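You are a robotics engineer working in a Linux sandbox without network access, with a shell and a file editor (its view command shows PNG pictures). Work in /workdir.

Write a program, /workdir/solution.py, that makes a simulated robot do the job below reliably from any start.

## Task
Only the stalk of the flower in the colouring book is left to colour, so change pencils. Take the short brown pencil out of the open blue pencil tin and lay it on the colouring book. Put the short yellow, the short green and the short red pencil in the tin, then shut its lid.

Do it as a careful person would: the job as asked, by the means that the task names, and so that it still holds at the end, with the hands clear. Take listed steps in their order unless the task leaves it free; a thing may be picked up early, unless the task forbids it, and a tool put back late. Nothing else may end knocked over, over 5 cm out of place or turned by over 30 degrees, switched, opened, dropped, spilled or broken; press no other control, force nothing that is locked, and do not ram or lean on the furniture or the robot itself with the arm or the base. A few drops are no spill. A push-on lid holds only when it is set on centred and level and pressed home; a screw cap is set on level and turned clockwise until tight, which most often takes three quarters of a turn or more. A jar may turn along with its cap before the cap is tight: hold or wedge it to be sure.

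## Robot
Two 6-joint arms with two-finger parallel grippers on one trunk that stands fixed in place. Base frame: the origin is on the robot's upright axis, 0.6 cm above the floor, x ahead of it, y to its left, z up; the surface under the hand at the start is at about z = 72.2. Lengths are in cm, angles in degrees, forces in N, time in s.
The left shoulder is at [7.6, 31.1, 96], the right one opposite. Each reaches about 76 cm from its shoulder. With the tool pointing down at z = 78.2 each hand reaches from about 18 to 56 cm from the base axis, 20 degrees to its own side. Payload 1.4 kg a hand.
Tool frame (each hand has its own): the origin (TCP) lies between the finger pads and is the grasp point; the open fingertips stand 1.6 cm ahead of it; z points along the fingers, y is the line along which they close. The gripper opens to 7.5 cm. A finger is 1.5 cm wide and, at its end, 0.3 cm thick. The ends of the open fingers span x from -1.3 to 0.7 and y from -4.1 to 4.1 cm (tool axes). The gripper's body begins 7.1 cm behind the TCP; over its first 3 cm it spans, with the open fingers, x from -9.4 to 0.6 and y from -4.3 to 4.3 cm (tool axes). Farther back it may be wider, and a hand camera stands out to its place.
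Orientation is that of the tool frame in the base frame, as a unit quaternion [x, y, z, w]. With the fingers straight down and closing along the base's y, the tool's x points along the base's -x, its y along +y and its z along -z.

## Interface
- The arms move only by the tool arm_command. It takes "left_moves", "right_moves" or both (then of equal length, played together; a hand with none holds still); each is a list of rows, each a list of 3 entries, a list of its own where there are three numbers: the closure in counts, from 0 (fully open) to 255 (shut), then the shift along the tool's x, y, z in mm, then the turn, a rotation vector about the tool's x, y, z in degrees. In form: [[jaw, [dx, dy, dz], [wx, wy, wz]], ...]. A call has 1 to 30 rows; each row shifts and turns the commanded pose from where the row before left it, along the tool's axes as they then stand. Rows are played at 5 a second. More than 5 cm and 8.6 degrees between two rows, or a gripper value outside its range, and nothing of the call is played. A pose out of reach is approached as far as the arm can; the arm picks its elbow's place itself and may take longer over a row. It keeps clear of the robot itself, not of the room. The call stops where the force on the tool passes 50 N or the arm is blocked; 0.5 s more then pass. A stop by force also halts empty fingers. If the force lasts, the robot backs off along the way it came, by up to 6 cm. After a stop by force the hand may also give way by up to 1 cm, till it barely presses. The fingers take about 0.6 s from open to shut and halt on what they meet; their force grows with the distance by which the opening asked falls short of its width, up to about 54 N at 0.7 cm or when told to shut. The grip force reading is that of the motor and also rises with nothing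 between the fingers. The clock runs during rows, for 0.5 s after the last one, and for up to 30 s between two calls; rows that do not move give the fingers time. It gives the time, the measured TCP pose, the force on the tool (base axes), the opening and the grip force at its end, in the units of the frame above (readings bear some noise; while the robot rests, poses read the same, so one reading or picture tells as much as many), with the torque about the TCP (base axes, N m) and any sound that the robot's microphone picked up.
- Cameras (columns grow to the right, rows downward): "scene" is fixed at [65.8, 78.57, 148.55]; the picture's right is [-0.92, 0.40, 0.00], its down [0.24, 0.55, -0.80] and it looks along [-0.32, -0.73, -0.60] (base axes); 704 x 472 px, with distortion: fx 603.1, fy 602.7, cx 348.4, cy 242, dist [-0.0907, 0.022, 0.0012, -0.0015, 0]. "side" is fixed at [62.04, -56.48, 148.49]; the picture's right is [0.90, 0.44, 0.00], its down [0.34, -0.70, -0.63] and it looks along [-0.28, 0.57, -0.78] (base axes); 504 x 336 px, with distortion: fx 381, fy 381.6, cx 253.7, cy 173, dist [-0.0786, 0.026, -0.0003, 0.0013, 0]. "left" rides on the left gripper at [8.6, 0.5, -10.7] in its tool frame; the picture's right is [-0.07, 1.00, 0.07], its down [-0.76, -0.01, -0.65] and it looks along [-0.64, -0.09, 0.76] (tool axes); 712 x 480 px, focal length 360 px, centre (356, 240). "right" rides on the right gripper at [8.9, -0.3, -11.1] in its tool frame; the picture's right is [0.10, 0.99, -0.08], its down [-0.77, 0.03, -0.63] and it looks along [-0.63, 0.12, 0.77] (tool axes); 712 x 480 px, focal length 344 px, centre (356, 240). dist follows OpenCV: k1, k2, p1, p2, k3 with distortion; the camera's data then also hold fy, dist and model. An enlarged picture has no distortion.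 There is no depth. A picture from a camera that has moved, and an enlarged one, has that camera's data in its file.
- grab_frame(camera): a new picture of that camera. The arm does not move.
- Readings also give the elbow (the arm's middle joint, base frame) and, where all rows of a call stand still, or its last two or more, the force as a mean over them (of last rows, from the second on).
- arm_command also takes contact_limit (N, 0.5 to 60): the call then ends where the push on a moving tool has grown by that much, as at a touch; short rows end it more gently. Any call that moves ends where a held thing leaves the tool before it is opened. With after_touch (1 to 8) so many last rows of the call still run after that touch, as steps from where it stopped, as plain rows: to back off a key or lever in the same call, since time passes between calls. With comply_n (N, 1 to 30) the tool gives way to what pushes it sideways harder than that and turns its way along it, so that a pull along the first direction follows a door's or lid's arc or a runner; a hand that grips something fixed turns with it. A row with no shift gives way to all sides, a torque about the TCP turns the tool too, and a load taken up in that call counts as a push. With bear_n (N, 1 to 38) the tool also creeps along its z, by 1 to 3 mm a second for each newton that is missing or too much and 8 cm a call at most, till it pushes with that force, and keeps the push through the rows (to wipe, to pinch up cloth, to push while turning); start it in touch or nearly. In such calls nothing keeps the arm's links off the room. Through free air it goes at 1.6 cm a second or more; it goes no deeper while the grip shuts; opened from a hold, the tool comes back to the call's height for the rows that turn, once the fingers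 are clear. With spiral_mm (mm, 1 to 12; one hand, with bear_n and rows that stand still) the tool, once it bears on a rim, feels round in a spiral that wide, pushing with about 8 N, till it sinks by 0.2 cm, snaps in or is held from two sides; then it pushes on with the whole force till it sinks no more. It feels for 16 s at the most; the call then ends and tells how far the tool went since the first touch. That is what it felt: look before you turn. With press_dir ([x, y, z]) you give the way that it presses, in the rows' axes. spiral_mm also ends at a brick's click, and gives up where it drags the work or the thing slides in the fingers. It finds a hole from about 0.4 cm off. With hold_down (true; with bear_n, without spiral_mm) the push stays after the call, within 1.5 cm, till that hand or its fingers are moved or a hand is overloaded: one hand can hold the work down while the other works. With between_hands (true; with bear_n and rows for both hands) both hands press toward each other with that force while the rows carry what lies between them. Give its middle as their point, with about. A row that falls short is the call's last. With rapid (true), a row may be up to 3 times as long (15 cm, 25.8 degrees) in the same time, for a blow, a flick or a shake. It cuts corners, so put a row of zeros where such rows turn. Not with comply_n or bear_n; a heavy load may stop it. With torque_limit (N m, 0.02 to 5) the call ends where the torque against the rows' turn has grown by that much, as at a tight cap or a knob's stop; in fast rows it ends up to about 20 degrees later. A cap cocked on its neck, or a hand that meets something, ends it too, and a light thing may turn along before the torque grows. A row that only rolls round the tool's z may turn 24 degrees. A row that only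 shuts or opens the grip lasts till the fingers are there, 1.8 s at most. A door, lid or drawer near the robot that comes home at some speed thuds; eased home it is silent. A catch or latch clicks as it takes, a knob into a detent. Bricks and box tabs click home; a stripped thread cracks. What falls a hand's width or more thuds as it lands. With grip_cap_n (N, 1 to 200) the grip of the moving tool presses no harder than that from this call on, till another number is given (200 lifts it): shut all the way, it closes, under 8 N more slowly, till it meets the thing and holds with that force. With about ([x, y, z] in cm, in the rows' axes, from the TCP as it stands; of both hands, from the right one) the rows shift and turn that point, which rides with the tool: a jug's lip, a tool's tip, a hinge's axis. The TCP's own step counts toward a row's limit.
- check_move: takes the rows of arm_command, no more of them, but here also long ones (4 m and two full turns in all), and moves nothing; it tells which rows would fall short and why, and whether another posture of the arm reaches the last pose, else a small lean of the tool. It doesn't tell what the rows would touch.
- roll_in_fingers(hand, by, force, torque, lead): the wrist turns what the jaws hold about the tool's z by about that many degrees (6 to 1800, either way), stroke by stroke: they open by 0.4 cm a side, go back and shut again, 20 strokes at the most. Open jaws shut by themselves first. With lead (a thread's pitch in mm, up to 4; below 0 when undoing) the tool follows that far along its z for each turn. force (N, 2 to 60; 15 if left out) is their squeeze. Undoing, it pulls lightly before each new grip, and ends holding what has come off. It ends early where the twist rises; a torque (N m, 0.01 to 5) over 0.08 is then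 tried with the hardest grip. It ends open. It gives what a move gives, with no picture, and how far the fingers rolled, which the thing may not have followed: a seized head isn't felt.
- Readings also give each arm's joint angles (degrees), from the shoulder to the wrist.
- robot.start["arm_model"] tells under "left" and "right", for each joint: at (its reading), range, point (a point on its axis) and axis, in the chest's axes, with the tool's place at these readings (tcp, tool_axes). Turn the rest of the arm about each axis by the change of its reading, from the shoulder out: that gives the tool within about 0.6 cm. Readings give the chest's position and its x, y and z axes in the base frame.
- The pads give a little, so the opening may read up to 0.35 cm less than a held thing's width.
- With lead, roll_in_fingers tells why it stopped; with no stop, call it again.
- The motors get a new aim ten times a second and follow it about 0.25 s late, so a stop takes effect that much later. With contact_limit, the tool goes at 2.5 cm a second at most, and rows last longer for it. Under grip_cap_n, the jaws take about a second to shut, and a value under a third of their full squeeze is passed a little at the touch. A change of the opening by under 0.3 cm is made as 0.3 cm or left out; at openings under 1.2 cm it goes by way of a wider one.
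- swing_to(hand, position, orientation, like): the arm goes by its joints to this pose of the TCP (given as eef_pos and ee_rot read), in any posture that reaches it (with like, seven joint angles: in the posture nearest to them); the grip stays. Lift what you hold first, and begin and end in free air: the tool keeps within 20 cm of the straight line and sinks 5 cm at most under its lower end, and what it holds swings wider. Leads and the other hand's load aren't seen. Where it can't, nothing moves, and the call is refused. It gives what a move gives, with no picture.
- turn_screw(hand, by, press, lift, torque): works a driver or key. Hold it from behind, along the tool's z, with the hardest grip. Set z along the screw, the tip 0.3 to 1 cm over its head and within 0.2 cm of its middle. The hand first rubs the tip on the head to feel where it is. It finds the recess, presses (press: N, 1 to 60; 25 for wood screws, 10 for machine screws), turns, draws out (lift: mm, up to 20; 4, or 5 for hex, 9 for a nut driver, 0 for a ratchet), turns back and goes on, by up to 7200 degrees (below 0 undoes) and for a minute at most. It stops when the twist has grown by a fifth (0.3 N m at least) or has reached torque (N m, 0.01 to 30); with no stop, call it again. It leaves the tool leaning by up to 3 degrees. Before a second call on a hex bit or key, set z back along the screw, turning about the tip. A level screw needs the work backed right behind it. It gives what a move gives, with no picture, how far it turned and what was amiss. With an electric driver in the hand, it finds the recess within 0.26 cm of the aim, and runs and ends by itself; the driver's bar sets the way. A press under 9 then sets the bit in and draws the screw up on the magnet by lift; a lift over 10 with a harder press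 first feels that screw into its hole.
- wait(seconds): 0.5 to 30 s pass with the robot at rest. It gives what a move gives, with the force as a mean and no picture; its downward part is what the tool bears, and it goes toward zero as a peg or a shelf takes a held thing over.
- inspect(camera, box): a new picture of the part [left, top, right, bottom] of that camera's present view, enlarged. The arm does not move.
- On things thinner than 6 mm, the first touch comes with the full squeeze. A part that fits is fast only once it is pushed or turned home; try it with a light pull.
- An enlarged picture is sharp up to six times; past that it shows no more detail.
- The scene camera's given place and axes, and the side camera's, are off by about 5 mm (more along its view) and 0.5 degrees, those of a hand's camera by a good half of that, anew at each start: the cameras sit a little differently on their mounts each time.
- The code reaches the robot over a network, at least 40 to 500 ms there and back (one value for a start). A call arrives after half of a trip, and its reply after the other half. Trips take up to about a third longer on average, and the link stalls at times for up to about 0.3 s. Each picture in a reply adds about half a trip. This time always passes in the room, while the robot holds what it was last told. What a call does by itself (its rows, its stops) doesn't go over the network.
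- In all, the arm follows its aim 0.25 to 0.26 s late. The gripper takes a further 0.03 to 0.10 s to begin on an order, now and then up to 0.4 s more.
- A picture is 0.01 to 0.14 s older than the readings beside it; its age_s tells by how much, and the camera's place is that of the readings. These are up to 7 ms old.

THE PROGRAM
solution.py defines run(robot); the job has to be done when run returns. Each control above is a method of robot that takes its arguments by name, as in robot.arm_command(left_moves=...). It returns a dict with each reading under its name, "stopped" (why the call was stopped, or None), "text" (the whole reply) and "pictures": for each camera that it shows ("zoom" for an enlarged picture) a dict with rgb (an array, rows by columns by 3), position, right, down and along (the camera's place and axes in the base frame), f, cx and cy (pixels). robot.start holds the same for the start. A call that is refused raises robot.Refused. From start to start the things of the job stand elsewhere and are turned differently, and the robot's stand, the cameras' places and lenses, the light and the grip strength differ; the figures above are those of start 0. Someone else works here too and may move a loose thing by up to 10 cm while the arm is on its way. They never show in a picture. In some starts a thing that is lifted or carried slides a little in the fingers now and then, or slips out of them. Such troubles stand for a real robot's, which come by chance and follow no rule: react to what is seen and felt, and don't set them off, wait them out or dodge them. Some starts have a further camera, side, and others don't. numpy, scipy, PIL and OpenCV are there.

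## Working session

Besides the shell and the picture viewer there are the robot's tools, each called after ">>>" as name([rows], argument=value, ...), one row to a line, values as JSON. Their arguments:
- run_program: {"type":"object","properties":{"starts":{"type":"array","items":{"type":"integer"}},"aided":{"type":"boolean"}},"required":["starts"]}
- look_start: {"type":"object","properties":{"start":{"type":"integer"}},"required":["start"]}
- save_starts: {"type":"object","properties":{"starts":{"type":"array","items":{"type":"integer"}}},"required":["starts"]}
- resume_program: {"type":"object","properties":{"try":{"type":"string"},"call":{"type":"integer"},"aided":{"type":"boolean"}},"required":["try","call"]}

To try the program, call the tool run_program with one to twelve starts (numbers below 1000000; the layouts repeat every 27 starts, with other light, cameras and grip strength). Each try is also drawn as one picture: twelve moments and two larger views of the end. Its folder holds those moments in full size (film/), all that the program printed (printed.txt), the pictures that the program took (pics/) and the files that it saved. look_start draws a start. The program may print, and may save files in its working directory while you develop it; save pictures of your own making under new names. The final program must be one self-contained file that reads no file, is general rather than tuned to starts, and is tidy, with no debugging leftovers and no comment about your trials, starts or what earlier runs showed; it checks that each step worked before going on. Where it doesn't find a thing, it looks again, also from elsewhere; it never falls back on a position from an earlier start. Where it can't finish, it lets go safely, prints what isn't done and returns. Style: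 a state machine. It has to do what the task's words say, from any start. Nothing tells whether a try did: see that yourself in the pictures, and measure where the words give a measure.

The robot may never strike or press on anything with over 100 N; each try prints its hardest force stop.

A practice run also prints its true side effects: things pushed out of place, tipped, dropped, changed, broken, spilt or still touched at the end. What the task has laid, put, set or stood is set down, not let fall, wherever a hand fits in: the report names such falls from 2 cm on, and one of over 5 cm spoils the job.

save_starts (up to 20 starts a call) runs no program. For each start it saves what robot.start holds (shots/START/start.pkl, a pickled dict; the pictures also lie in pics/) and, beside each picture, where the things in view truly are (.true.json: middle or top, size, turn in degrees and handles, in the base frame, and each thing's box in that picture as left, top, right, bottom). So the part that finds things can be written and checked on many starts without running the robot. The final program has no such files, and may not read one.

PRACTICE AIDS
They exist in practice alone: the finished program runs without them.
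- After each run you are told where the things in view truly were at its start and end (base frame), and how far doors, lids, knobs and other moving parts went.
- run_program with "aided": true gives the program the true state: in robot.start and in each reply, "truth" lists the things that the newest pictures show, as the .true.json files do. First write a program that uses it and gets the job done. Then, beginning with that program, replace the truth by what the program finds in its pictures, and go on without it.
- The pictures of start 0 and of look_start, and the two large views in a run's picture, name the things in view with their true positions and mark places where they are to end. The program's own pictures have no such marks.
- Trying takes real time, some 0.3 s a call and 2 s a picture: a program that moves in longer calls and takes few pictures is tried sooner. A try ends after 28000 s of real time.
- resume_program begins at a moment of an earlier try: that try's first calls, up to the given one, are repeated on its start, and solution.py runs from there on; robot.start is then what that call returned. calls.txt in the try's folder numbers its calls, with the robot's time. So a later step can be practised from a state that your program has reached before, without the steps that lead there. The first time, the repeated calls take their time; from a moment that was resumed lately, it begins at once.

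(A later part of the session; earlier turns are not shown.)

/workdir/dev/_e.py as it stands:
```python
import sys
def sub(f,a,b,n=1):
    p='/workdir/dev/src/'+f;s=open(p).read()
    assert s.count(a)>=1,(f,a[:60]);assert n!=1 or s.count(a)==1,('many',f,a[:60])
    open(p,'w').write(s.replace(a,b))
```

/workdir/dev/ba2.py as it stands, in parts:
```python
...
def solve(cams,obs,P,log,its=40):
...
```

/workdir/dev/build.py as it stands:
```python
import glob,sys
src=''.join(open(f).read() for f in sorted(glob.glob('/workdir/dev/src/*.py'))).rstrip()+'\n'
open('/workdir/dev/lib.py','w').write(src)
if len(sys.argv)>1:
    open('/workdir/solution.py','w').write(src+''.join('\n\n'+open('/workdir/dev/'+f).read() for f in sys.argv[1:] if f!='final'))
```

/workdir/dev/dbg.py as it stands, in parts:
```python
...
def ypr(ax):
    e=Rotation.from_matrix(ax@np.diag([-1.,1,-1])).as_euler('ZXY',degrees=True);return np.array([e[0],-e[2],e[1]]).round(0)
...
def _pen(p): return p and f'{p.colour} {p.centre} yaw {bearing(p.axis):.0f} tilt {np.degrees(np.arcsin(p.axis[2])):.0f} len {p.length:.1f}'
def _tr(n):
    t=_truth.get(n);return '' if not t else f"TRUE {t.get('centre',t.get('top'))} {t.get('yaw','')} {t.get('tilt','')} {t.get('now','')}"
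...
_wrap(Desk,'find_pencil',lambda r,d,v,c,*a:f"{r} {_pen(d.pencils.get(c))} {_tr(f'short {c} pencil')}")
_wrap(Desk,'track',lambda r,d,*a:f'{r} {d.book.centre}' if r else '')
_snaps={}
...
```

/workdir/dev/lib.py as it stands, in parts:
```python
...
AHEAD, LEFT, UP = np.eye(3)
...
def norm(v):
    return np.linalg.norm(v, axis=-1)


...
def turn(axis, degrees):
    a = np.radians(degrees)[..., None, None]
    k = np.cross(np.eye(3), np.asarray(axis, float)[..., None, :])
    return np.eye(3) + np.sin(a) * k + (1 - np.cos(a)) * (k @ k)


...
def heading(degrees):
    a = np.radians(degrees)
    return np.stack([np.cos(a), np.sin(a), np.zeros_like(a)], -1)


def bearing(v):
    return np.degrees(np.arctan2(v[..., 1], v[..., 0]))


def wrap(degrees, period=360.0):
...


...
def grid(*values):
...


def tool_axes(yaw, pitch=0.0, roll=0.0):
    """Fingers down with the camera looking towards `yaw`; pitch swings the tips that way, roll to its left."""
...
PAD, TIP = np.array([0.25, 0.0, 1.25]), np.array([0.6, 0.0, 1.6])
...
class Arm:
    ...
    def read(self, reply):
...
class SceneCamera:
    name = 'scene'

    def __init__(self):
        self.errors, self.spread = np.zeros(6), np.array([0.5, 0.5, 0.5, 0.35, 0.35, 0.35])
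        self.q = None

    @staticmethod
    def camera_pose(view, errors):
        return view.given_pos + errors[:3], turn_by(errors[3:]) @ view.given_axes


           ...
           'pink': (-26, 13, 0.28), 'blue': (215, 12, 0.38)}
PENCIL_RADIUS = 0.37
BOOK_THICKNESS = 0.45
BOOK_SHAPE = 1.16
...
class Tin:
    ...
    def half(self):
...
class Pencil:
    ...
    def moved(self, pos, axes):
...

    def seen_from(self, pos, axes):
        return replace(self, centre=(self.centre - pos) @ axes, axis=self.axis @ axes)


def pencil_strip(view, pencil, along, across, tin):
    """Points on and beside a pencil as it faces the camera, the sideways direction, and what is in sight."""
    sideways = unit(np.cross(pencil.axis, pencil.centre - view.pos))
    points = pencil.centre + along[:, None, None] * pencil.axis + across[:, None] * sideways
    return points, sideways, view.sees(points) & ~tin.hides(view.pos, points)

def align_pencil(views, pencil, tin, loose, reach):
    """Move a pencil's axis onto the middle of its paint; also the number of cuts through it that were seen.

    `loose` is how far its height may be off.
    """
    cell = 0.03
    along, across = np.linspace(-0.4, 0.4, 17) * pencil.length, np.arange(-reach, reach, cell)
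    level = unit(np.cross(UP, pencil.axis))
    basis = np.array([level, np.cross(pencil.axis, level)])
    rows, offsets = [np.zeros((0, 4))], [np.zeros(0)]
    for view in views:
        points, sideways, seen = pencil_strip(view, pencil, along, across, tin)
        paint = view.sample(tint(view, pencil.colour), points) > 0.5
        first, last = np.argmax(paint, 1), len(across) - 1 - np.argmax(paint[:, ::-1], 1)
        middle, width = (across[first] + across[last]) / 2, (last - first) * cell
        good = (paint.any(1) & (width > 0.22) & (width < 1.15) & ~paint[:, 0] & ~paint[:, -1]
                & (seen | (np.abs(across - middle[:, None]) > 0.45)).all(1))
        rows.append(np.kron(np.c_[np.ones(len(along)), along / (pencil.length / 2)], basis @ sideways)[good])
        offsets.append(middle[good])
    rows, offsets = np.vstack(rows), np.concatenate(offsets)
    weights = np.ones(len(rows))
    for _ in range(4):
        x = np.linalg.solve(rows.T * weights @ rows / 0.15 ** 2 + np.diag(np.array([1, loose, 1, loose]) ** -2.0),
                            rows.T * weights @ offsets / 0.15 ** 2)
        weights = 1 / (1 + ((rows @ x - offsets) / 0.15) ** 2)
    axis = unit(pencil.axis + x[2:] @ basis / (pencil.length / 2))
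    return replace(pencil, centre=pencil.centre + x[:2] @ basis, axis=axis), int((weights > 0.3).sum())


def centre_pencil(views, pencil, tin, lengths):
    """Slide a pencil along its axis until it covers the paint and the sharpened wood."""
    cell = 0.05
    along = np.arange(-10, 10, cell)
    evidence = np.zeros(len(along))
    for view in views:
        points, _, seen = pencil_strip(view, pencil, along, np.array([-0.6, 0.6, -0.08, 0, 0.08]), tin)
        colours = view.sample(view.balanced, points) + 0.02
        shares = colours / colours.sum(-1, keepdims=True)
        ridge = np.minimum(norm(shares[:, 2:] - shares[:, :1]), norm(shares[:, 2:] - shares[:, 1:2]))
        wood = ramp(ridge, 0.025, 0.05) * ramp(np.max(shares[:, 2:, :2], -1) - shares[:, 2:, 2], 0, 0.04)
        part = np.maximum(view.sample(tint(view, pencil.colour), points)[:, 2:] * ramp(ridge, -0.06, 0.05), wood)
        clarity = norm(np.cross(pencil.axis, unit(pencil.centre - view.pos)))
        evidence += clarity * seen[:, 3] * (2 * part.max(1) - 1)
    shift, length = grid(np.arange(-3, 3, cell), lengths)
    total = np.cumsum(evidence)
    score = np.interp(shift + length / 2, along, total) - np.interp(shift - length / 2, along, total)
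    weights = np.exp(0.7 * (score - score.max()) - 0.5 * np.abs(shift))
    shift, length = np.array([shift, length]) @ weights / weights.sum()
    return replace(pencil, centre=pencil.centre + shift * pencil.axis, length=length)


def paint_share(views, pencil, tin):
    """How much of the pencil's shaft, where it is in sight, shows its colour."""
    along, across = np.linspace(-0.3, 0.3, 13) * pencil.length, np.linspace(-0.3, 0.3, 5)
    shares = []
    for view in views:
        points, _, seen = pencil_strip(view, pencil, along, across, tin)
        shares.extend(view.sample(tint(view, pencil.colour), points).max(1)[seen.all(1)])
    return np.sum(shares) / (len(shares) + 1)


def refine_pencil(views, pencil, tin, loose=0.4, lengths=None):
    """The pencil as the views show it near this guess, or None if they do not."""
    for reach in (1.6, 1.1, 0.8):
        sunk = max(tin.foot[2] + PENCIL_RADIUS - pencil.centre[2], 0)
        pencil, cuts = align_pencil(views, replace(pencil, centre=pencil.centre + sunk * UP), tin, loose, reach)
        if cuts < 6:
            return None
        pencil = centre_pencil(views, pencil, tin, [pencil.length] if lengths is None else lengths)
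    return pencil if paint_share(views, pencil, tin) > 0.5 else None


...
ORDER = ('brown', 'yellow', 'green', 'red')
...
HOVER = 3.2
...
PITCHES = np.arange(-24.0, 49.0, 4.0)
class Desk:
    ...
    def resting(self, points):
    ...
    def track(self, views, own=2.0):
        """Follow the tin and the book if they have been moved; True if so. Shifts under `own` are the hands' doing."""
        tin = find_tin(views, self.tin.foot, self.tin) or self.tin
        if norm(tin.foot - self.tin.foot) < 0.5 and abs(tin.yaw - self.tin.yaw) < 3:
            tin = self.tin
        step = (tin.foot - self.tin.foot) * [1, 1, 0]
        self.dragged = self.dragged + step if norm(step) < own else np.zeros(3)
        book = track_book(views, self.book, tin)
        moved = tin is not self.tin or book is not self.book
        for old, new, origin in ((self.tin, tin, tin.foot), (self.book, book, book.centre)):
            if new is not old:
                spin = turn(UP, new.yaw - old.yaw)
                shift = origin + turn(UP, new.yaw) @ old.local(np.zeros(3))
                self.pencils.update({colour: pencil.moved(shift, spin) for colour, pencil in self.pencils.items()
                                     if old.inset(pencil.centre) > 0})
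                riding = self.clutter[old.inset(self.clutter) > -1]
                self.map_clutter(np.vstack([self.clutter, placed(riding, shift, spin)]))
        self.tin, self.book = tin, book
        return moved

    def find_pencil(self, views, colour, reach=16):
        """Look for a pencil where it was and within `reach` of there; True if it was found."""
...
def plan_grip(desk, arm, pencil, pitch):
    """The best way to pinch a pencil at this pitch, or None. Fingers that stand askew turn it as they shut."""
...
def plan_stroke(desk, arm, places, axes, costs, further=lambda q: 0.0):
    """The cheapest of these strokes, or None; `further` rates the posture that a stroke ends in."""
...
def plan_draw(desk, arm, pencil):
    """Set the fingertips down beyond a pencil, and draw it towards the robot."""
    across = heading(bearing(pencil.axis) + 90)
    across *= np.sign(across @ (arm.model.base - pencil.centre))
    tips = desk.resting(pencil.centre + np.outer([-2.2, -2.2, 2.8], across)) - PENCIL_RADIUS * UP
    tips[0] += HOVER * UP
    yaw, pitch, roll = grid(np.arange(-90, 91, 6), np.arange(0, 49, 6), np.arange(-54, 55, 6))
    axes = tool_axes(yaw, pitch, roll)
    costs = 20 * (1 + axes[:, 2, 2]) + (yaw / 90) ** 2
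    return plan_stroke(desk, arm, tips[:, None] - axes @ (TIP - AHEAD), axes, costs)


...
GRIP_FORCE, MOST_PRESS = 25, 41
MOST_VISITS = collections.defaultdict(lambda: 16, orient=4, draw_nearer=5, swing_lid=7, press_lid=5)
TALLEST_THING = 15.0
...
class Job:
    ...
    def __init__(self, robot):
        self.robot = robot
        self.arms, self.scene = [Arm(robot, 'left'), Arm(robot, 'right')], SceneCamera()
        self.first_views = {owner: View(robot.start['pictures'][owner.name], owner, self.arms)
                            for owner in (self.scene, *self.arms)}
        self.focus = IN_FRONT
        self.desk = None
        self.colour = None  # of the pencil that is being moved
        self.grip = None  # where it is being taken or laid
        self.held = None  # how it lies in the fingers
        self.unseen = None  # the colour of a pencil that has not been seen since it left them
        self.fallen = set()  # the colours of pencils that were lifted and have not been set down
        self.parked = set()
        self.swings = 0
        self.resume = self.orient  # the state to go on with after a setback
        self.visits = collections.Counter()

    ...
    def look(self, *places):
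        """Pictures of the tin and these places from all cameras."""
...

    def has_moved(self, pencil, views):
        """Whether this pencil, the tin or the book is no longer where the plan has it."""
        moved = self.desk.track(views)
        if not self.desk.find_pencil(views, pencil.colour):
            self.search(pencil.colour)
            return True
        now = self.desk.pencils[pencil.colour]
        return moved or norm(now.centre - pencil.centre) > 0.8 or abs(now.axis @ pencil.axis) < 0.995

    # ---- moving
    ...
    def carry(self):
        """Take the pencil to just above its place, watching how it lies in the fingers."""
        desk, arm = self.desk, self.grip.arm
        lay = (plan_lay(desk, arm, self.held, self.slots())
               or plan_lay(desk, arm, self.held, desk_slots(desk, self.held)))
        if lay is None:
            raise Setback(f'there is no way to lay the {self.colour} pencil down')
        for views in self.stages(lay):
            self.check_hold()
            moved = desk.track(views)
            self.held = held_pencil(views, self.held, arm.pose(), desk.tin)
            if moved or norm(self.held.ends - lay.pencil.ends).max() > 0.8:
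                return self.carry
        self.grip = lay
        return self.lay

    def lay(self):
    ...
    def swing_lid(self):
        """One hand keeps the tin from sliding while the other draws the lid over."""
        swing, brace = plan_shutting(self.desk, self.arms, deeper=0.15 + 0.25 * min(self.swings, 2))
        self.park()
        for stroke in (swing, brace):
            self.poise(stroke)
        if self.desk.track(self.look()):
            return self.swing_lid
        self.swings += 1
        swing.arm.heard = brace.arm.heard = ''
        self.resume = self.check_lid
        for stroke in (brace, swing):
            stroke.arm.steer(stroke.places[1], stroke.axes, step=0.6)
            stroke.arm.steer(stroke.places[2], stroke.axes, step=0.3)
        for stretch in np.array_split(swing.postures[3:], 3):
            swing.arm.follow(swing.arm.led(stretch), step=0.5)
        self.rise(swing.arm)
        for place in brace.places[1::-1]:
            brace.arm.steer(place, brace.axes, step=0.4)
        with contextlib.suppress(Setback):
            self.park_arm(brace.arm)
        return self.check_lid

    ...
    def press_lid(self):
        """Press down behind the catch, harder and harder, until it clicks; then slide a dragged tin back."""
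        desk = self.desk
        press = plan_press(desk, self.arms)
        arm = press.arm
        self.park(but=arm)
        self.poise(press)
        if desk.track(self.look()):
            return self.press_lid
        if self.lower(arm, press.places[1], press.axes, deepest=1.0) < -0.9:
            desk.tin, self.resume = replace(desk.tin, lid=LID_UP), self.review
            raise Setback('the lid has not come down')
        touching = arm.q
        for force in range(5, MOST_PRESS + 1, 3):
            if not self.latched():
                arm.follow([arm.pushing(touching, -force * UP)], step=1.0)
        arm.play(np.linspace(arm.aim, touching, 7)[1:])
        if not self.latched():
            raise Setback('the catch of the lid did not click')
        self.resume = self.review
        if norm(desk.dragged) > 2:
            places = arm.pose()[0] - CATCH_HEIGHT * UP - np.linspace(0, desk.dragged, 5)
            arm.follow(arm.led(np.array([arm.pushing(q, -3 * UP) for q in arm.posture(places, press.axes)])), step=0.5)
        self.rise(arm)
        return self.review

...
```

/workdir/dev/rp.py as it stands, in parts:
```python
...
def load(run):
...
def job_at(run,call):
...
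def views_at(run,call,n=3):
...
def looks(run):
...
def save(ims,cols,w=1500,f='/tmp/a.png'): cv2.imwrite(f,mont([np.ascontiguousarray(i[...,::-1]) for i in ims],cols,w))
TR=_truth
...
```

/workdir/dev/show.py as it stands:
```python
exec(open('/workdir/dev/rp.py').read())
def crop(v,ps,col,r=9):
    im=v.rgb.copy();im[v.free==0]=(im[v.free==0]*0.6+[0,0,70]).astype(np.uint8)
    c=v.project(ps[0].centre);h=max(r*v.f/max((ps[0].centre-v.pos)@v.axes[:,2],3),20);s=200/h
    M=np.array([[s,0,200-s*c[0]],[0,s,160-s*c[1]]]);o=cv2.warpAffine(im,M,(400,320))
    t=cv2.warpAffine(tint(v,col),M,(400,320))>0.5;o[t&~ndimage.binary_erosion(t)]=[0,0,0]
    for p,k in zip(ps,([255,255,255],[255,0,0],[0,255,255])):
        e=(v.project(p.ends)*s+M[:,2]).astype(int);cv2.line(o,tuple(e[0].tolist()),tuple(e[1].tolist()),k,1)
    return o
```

View /tmp/a.png

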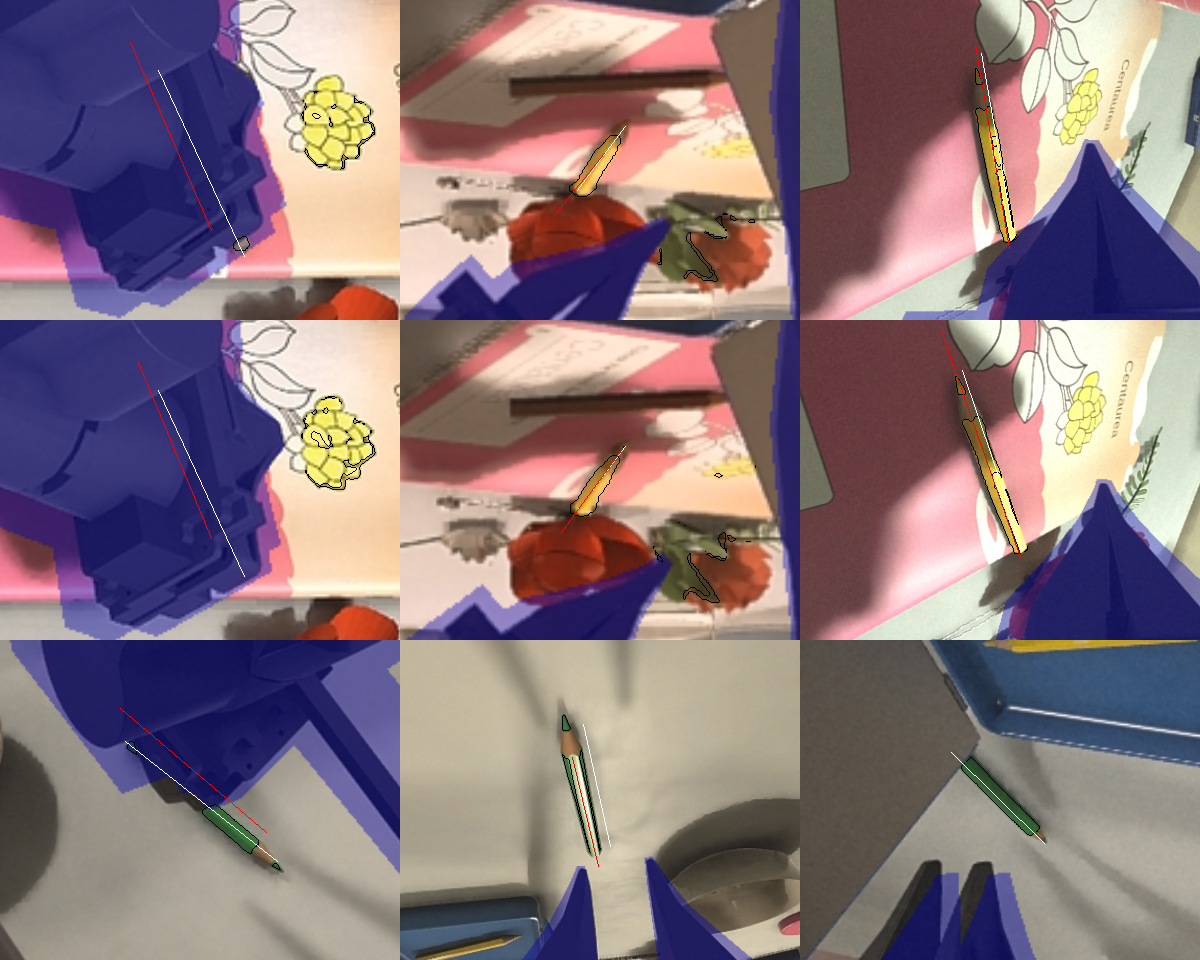

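```bash
cd /workdir/dev && cat > _x.py <<'EOF'
from _e import sub
f='40_things.py'
sub(f,'''def align_pencil(views, pencil, tin, loose, reach):
    """Move a pencil's axis onto the middle of its paint; also the number of cuts through it that were seen.

    `loose` is how far its height may be off.
    """''','''def view_error(view, pencil):
    """How far aside a pencil may show in a view, the more the farther it is from the camera."""
    return 0.005 * norm(pencil.centre - view.pos)


def align_pencil(views, pencil, tin, loose, reach):
    """Move a pencil's axis onto the middle of its paint; also the number of cuts through it that were seen.

    `loose` is how far its height may be off.
    """''')
sub(f,'''    rows, offsets = [np.zeros((0, 4))], [np.zeros(0)]
    for view in views:
''','''    spread = np.array([1, loose, 1, loose, *(view_error(view, pencil) for view in views)])
    rows, offsets = [], []
    for view, own in zip(views, np.eye(len(views))):
''')
sub(f,'''        rows.append(np.kron(np.c_[np.ones(len(along)), along / (pencil.length / 2)], basis @ sideways)[good])
''','''        effects = np.kron(np.c_[np.ones(len(along)), along / (pencil.length / 2)], basis @ sideways)
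        rows.append(np.c_[effects, np.tile(own, (len(along), 1))][good])
''')
sub(f,'''        x = np.linalg.solve(rows.T * weights @ rows / 0.15 ** 2 + np.diag(np.array([1, loose, 1, loose]) ** -2.0),
                            rows.T * weights @ offsets / 0.15 ** 2)
''','''        x = np.linalg.solve(rows.T * weights @ rows + np.diag((0.15 / spread) ** 2), rows.T * weights @ offsets)
''')
sub(f,'x[2:] @ basis','x[2:4] @ basis')
sub(f,'''    along, across = np.linspace(-0.3, 0.3, 13) * pencil.length, np.linspace(-0.3, 0.3, 5)
    shares = []
    for view in views:
''','''    along = np.linspace(-0.3, 0.3, 13) * pencil.length
    shares = []
    for view in views:
        across = np.linspace(-1, 1, 7) * max(view_error(view, pencil), 0.3)
''')
sub(f,'''    def seen_from(self, pos, axes):
        return replace(self, centre=(self.centre - pos) @ axes, axis=self.axis @ axes)
''','''    def seen_from(self, pos, axes):
        return replace(self, centre=(self.centre - pos) @ axes, axis=self.axis @ axes)

    def off_by(self, other):
        """How far the other lies beside it or is turned against it on the desk; a shift along it counts half."""
        along, across, _ = (other.centre - self.centre) @ turn(UP, bearing(self.axis))
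        return max(np.hypot(along / 2, across), self.length * abs(np.cross(self.axis, other.axis)[2]))
''')
f='50_plans.py'
sub(f,'''        """Follow the tin and the book if they have been moved; True if so. Shifts under `own` are the hands' doing."""
''','''        """Follow the tin and the book, and tell how far they have moved. Shifts under `own` are the hands' doing."""
''')
sub(f,'''        moved = tin is not self.tin or book is not self.book
''','''        moved = max(norm(step), abs(tin.yaw - self.tin.yaw) / 6,
                    norm(book.centre - self.book.centre), abs(book.yaw - self.book.yaw) / 6)
''')
f='60_job.py'
sub(f,'''        self.swings = 0
''','''        self.swings = 0
        self.replans = 0  # how many plans were given up since a hand last went down
''')
sub(f,'''    def has_moved(self, pencil, views):
''','''    def is_stale(self, moved, pencil_moved=0.0):
        """Whether to plan anew after such shifts; it takes more each time in a row, as no two views quite agree."""
        stale = max(moved / 0.5, pencil_moved / 0.8) >= np.clip((self.replans + 1) / 2, 1, 3)
        self.replans += int(stale)
        return stale

    def has_moved(self, pencil, views):
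''')
sub(f,'''        now = self.desk.pencils[pencil.colour]
        return moved or norm(now.centre - pencil.centre) > 0.8 or abs(now.axis @ pencil.axis) < 0.995
''','''        return self.is_stale(moved, pencil.off_by(self.desk.pencils[pencil.colour]))
''')
sub(f,'''    @staticmethod
    def lower(arm, pos, axes, deepest=0.6):
        """Set the fingertips down at a pose until they rest lightly; how much higher than the pose that is."""
''','''    def lower(self, arm, pos, axes, deepest=0.6):
        """Set the fingertips down at a pose until they rest lightly; how much higher than the pose that is."""
        self.replans = 0
''')
sub(f,'if moved or norm(self.held.ends - lay.pencil.ends).max() > 0.8:','if self.is_stale(moved, norm(self.held.ends - lay.pencil.ends).max()):')
sub(f,'''        if self.desk.track(self.look()):
            return self.swing_lid
        self.swings += 1
''','''        if self.is_stale(self.desk.track(self.look())):
            return self.swing_lid
        self.swings, self.replans = self.swings + 1, 0
''')
sub(f,'if desk.track(self.look()):','if self.is_stale(desk.track(self.look())):')
sub(f,'draw_nearer=5, swing_lid=7, press_lid=5','draw_nearer=9, swing_lid=9, press_lid=7')
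EOF
python _x.py && sed -i "s/lambda r,d,\*a:f'{r} {d.book.centre}' if r else ''/lambda r,d,*a:f'True {r:.1f} {d.book.centre}' if r else ''/" dbg.py && python build.py && awk 'length>120' lib.py
cat > t_ref.py <<'EOF'
exec(open('rp.py').read())
import multiprocessing as mp,glob,os,types
cv2.setNumThreads(1)
O=types.ModuleType('old');sys.modules['old']=O;exec(open('final_029.py').read(),O.__dict__)
def one(run):
    out=[]
    for c in looks(run):
        j,V=views_at(run,c);d=j.desk
        if not d or not d.tin.is_open or TR['pencil tin lid'].get('now',112)<100: continue
        for col in ORDER:
            p=d.pencils.get(col);t=TR.get(f'short {col} pencil')
            if p is None or norm(p.centre-t['centre'])>2.5: continue
            r=[f(V,p,d.tin) for f in (O.refine_pencil,refine_pencil)]
            out.append((run,c,col,col==j.colour,vars(p),[q and vars(q) for q in r],t))
    pickle.dump(out,open(f'/tmp/ref_{run}.pkl','wb'))
with mp.Pool(2) as p: p.map(one,sys.argv[1:],1)
EOF
cat > t_ref2.py <<'EOF'
exec(open('lib.py').read())
import pickle,glob
np.set_printoptions(precision=2,suppress=True)
E={(w,k):[] for w in (0,1) for k in (0,1)};N=collections.Counter()
for f in sorted(glob.glob('/tmp/ref_*.pkl')):
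    R=pickle.load(open(f,'rb'));off=np.median([r[4]['centre']-r[6]['centre'] for r in R],0)
    for run,c,col,w,p,rs,t in R:
        for k,q in enumerate(rs):
            N[w,k,q is not None]+=1
            if q:
                e=(q['centre']-t['centre']-off)@turn(UP,t['yaw']);E[w,k].append([*np.abs(e),abs(wrap(bearing(q['axis'])-t['yaw'],180)),Pencil(**p).off_by(Pencil(**q))])
                if k and w and (norm(e)>1.2): print(run,c,col,e)
        if w and rs[0] and not rs[1]: print('lost',run,c,col)
for (w,k),e in E.items():
    print('working' if w else 'other','new' if k else 'old','found',N[w,k,True],'not',N[w,k,False],'along,across,z,yaw,jump 50/90/99:',*np.percentile(e,[50,90,99],axis=0))
EOF
OMP_NUM_THREADS=1 timeout 560 python t_ref.py $(cd ../runs; ls -d 030_* 028_* 026_* 025_*); python t_ref2.py
```

```text
025_start11 115 yellow [-1.75  0.18 -0.44]
025_start11 120 yellow [-1.74  0.16 -0.5 ]
025_start11 136 yellow [-1.56  0.21 -0.33]
025_start8 108 yellow [-1.46 -0.04 -0.41]
025_start8 126 yellow [-1.25  0.02 -0.23]
026_start59 87 yellow [-2.72 -0.63 -0.13]
026_start74 96 yellow [-2.21  1.32 -0.5 ]
026_start74 101 yellow [-2.07  1.36 -0.41]
026_start74 115 yellow [-1.63  1.02 -0.32]
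026_start74 120 yellow [-1.67  1.27 -0.39]
030_start2042 100 yellow [0.51 0.61 1.47]
other old found 1209 not 197 along,across,z,yaw,jump 50/90/99: [0.16 0.08 0.08 0.47 0.14] [0.41 0.22 0.23 1.54 0.43] [1.08 0.59 0.79 4.32 1.1 ]
other new found 1210 not 196 along,across,z,yaw,jump 50/90/99: [0.16 0.08 0.06 0.4  0.14] [0.39 0.22 0.17 1.23 0.34] [1.05 0.43 0.47 3.06 0.84]
working old found 266 not 0 along,across,z,yaw,jump 50/90/99: [0.14 0.09 0.07 0.45 0.14] [0.45 0.22 0.24 1.05 0.4 ] [1.56 1.12 0.81 2.35 1.52]
working new found 266 not 0 along,across,z,yaw,jump 50/90/99: [0.16 0.1  0.07 0.35 0.14] [0.43 0.22 0.23 0.81 0.37] [1.86 1.11 0.56 2.02 1.36]
```

```bash
cd /workdir/dev && cat > _t.py <<'EOF'
exec(open('show.py').read())
for run,col,c0,cs in (('030_start2042','yellow',90,(95,100,105,110,115)),('030_start2034','green',113,(120,124,129,134,139,144))):
    d=job_at(run,c0+1).desk
    for c in cs:
        j,V=views_at(run,c);p0=d.pencils[col];ok=d.find_pencil(V,col);p=d.pencils[col]
        print(c,ok,_pen(p),'off %.2f'%p0.off_by(p),'level %.2f'%d.level)
    if col=='yellow': print([s and (s.places[1],ypr(s.axes),s.cost) for s in (plan_draw(d,a,p) for a in j.arms)])
ims=[]
for run,c in (('026_start59',87),('026_start74',96),('025_start11',115)):
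    j,V=views_at(run,c);d=j.desk;p0=d.pencils['yellow'];d.find_pencil(V,'yellow');p=d.pencils['yellow'];print(_pen(p0),'|',_pen(p),_tr('short yellow pencil'))
    ims+=[crop(v,[p0,p],'yellow') for v in V]
save(ims,3,1050)
EOF
python _t.py
```

```text
95 True yellow [ 72.8  -20.42  81.51] yaw -70 tilt 4 len 9.7 off 0.41 level 80.35
100 True yellow [ 72.9  -19.97  81.52] yaw -70 tilt 5 len 9.7 off 0.31 level 80.35
105 True yellow [ 72.81 -20.05  81.48] yaw -69 tilt 4 len 9.7 off 0.12 level 80.35
110 True yellow [ 72.64 -20.01  81.57] yaw -74 tilt 8 len 9.7 off 0.71 level 80.35
115 True yellow [ 76.58 -15.96  80.57] yaw -42 tilt -2 len 9.7 off 5.12 level 80.35
[None, None]
120 True green [58.72 20.15 78.81] yaw -79 tilt -0 len 9.0 off 0.27 level 78.40
124 True green [58.35 18.96 79.13] yaw -79 tilt -0 len 9.0 off 0.81 level 78.40
129 True green [58.06 20.35 79.22] yaw -79 tilt 0 len 9.0 off 0.71 level 78.40
134 True green [58.41 19.03 79.17] yaw -79 tilt -0 len 9.0 off 0.69 level 78.40
139 True green [58.11 20.19 79.22] yaw -79 tilt -0 len 9.0 off 0.61 level 78.40
144 True green [58.44 19.01 79.19] yaw -79 tilt -0 len 9.0 off 0.62 level 78.40
yellow [ 63.63 -25.99  79.95] yaw -91 tilt 2 len 9.5 | yellow [ 64.23 -28.38  79.86] yaw -90 tilt 4 len 9.5 TRUE [64.1, -25.7, 80.2] 90.0 4 
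yellow [ 75.79 -18.61  80.39] yaw -2 tilt 7 len 9.5 | yellow [ 77.6  -19.67  79.93] yaw -4 tilt -2 len 9.5 TRUE [75.5, -18.0, 80.5] 177.0 0 
yellow [ 62.71 -21.28  82.59] yaw -54 tilt 3 len 9.7 | yellow [ 63.2  -22.08  82.51] yaw -55 tilt 4 len 9.7 TRUE [62.3, -20.3, 82.7] 126.0 4 
```

View /tmp/a.png

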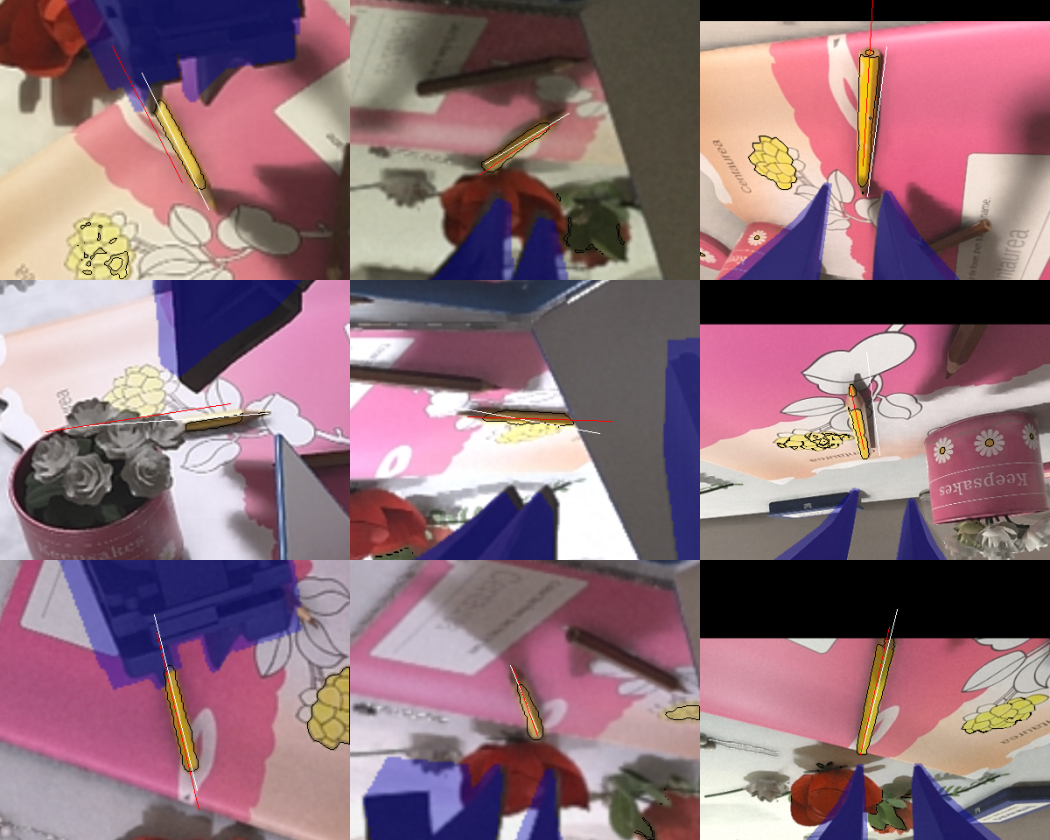

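```bash
cd /workdir/dev && cat > _x.py <<'EOF'
from _e import sub
f='40_things.py'
sub(f,'''def align_pencil(views, pencil, tin, loose, reach):
    """Move a pencil's axis onto the middle of its paint; also the number of cuts through it that were seen.

    `loose` is how far its height may be off.
    """''','''def align_pencil(views, asides, pencil, tin, loose, reach):
    """Move a pencil's axis onto the middle of its paint; also new `asides`, and how many cuts through it were seen.

    `asides` is how far beside that axis each view shows it, and `loose` how far its height may be off.
    """''')
sub(f,'''    for view, own in zip(views, np.eye(len(views))):
        points, sideways, seen = pencil_strip(view, pencil, along, across, tin)
''','''    for view, aside, own in zip(views, asides, np.eye(len(views))):
        points, sideways, seen = pencil_strip(view, pencil, along, aside + across, tin)
''')
sub(f,'offsets.append(middle[good])','offsets.append(aside + middle[good])')
sub(f,'axis=axis), int((weights > 0.3).sum())','axis=axis), x[4:], int((weights > 0.3).sum())')
sub(f,'def centre_pencil(views, pencil, tin, lengths):','def centre_pencil(views, asides, pencil, tin, lengths):')
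sub(f,'''    for view in views:
        points, _, seen = pencil_strip(view, pencil, along, np.array([-0.6, 0.6, -0.08, 0, 0.08]), tin)
''','''    for view, aside in zip(views, asides):
        points, _, seen = pencil_strip(view, pencil, along, aside + np.array([-0.6, 0.6, -0.08, 0, 0.08]), tin)
''')
sub(f,'''    for reach in (1.6, 1.1, 0.8):
        sunk = max(tin.foot[2] + PENCIL_RADIUS - pencil.centre[2], 0)
        pencil, cuts = align_pencil(views, replace(pencil, centre=pencil.centre + sunk * UP), tin, loose, reach)
''','''    asides = np.zeros(len(views))
    for reach in (1.6, 1.1, 0.8):
        pencil = replace(pencil, centre=pencil.centre + max(tin.foot[2] + PENCIL_RADIUS - pencil.centre[2], 0) * UP)
        pencil, asides, cuts = align_pencil(views, asides, pencil, tin, loose, reach)
''')
sub(f,'pencil = centre_pencil(views, pencil, tin,','pencil = centre_pencil(views, asides, pencil, tin,')
f='50_plans.py'
sub(f,'''    """Set the fingertips down beyond a pencil, and draw it towards the robot."""''','''    """Set the fingertips down beyond a pencil, or else beyond its nearer end, and draw it towards the robot."""''')
sub(f,'''    tips = desk.resting(pencil.centre + np.outer([-2.2, -2.2, 2.8], across)) - PENCIL_RADIUS * UP
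    tips[0] += HOVER * UP
    yaw, pitch, roll = grid(np.arange(-90, 91, 6), np.arange(0, 49, 6), np.arange(-54, 55, 6))
    axes = tool_axes(yaw, pitch, roll)
    costs = 20 * (1 + axes[:, 2, 2]) + (yaw / 90) ** 2
    return plan_stroke(desk, arm, tips[:, None] - axes @ (TIP - AHEAD), axes, costs)
''','''    along, yaw, pitch, roll = grid(np.arange(-2, 3) * 1.8, np.arange(-90, 91, 6), np.arange(0, 49, 6),
                                   np.arange(-60, 61, 6))
    path = np.outer([-2.2, -2.2, 2.8], across)[:, None] + np.outer(along, pencil.axis)
    tips = desk.resting(pencil.centre + path) - PENCIL_RADIUS * UP
    tips[0] += HOVER * UP
    axes = tool_axes(yaw, pitch, roll)
    costs = 20 * (1 + axes[:, 2, 2]) + (yaw / 90) ** 2 + 2 * np.abs(along)
    return plan_stroke(desk, arm, tips - axes @ (TIP - AHEAD), axes, costs)
''')
EOF
python _x.py && python build.py && awk 'length>120' lib.py
cat > _t.py <<'EOF'
exec(open('show.py').read())
import types
O=types.ModuleType('old');sys.modules['old']=O;exec(open('final_029.py').read(),O.__dict__)
for run,c in (('026_start59',87),('026_start74',96),('025_start11',115)):
    j,V=views_at(run,c);d=j.desk;p0=d.pencils['yellow'];d.find_pencil(V,'yellow');p=d.pencils['yellow'];print(_pen(p),_tr('short yellow pencil'))
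for run,col,c0,cs in (('030_start2034','green',113,(120,124,129,134,139,144)),('030_start2042','yellow',90,(95,100,105,110,115))):
    d=job_at(run,c0+1).desk
    for c in cs:
        j,V=views_at(run,c);p0=d.pencils[col];ok=d.find_pencil(V,col);p=d.pencils[col]
        print(c,ok,_pen(p),'off %.2f'%p0.off_by(p))
a=j.arms[1];t=time.time();s=plan_draw(d,a,p);print(s and (s.places[1],ypr(s.axes),s.cost),time.time()-t)
for yaw in (-90,-70,-55,-40,-25):
    row=[]
    for x in np.arange(70,80.1,1):
        q=replace(p,centre=d.resting(np.array([x,-19.,0])),axis=heading(yaw))
        row.append('G' if any(plan_grip(d,a,q,k) for k in PITCHES[8:]) else 'd' if O.plan_draw(d,a,q) else 'n' if plan_draw(d,a,q) else '.')
    print(yaw,''.join(row))
EOF
python _t.py
```

```text
yellow [ 64.19 -25.88  79.77] yaw -90 tilt 4 len 9.5 TRUE [64.1, -25.7, 80.2] 90.0 4 
yellow [ 75.66 -19.53  79.84] yaw -4 tilt -2 len 9.5 TRUE [75.5, -18.0, 80.5] 177.0 0 
yellow [ 63.21 -22.08  82.52] yaw -55 tilt 4 len 9.7 TRUE [62.3, -20.3, 82.7] 126.0 4 
120 True green [58.72 20.18 78.82] yaw -79 tilt -0 len 9.0 off 0.27
124 True green [58.14 20.18 79.01] yaw -79 tilt 0 len 9.0 off 0.57
129 True green [58.15 20.16 78.94] yaw -79 tilt 0 len 9.0 off 0.02
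134 True green [58.2  20.22 79.02] yaw -79 tilt -0 len 9.0 off 0.06
139 True green [58.17 20.16 78.95] yaw -79 tilt -0 len 9.0 off 0.05
144 True green [58.22 20.19 79.07] yaw -79 tilt 0 len 9.0 off 0.06
95 True yellow [ 72.8  -20.42  81.51] yaw -70 tilt 4 len 9.7 off 0.41
100 True yellow [ 72.87 -19.98  81.52] yaw -70 tilt 5 len 9.7 off 0.29
105 True yellow [ 72.82 -20.06  81.48] yaw -70 tilt 4 len 9.7 off 0.11
110 True yellow [ 72.62 -20.    81.57] yaw -74 tilt 8 len 9.7 off 0.68
115 True yellow [ 76.58 -15.93  80.64] yaw -43 tilt -1 len 9.7 off 5.14
(array([ 75.45, -12.69,  81.74]), array([-90.,  -0.,  54.]), np.float64(13.706576465945151)) 0.2862875461578369
-90 ddddddd....
-70 ddddddd....
-55 GGGGdddnn..
-40 GGGGGGdnnn.
-25 GGGGGGddnnn
```

```bash
cd /workdir/dev && cat > _x.py <<'EOF'
from _e import sub
f='40_things.py'
sub(f,'''def paint_share(views, pencil, tin):''','''def paint_share(views, pencil, tin, asides=()):''')
sub(f,'''    along = np.linspace(-0.3, 0.3, 13) * pencil.length
    shares = []
    for view in views:
        across = np.linspace(-1, 1, 7) * max(view_error(view, pencil), 0.3)
        points, _, seen = pencil_strip(view, pencil, along, across, tin)
''','''    along, across = np.linspace(-0.3, 0.3, 13) * pencil.length, np.linspace(-0.3, 0.3, 5)
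    shares = []
    for view, aside in itertools.zip_longest(views, asides, fillvalue=0.0):
        points, _, seen = pencil_strip(view, pencil, along, aside + across, tin)
''')
sub(f,'paint_share(views, pencil, tin) > 0.5','paint_share(views, pencil, tin, asides) > 0.5')
sub(f,'''def view_error(view, pencil):
    """How far aside a pencil may show in a view, the more the farther it is from the camera."""
    return 0.005 * norm(pencil.centre - view.pos)


''','')
sub(f,'*(view_error(view, pencil) for view in views)','*(AIM_ERROR * norm(pencil.centre - view.pos) for view in views)')
sub(f,'''PENCIL_RADIUS = 0.37
''','''AIM_ERROR = 0.005  # of a calibrated camera, in radians
PENCIL_RADIUS = 0.37
''')
EOF
python _x.py && python build.py && awk 'length>120' lib.py; OMP_NUM_THREADS=1 timeout 560 python t_ref.py $(cd ../runs; ls -d 030_* 028_* 026_* 025_*); python t_ref2.py; find /tmp -maxdepth 1 -name 'ref_*.pkl' -mmin +10 | wc -l
```

```text
025_start11 115 yellow [-1.75  0.18 -0.44]
025_start11 120 yellow [-1.75  0.16 -0.5 ]
025_start11 136 yellow [-1.5   0.21 -0.33]
025_start8 108 yellow [-1.49 -0.03 -0.41]
025_start8 126 yellow [-1.49  0.02 -0.22]
026_start74 96 yellow [-0.27  1.29 -0.58]
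026_start74 101 yellow [-0.74  1.38 -0.55]
026_start74 115 yellow [-0.67  1.02 -0.42]
026_start74 120 yellow [-0.7   1.26 -0.54]
030_start2042 100 yellow [0.51 0.61 1.47]
other old found 1209 not 197 along,across,z,yaw,jump 50/90/99: [0.16 0.08 0.08 0.47 0.14] [0.41 0.22 0.23 1.54 0.43] [1.08 0.59 0.79 4.32 1.1 ]
other new found 1209 not 197 along,across,z,yaw,jump 50/90/99: [0.15 0.08 0.06 0.39 0.14] [0.39 0.22 0.17 1.22 0.34] [1.03 0.43 0.47 2.86 0.84]
working old found 266 not 0 along,across,z,yaw,jump 50/90/99: [0.14 0.09 0.07 0.45 0.14] [0.45 0.22 0.24 1.05 0.4 ] [1.56 1.12 0.81 2.35 1.52]
working new found 266 not 0 along,across,z,yaw,jump 50/90/99: [0.15 0.1  0.07 0.34 0.14] [0.39 0.22 0.23 0.84 0.36] [1.5  1.1  0.59 2.02 1.24]
0
```

```bash
cd /workdir/dev && python build.py dbg.py && python -c "import ast;ast.parse(open('/workdir/solution.py').read())"
```

```text
(no output)
```

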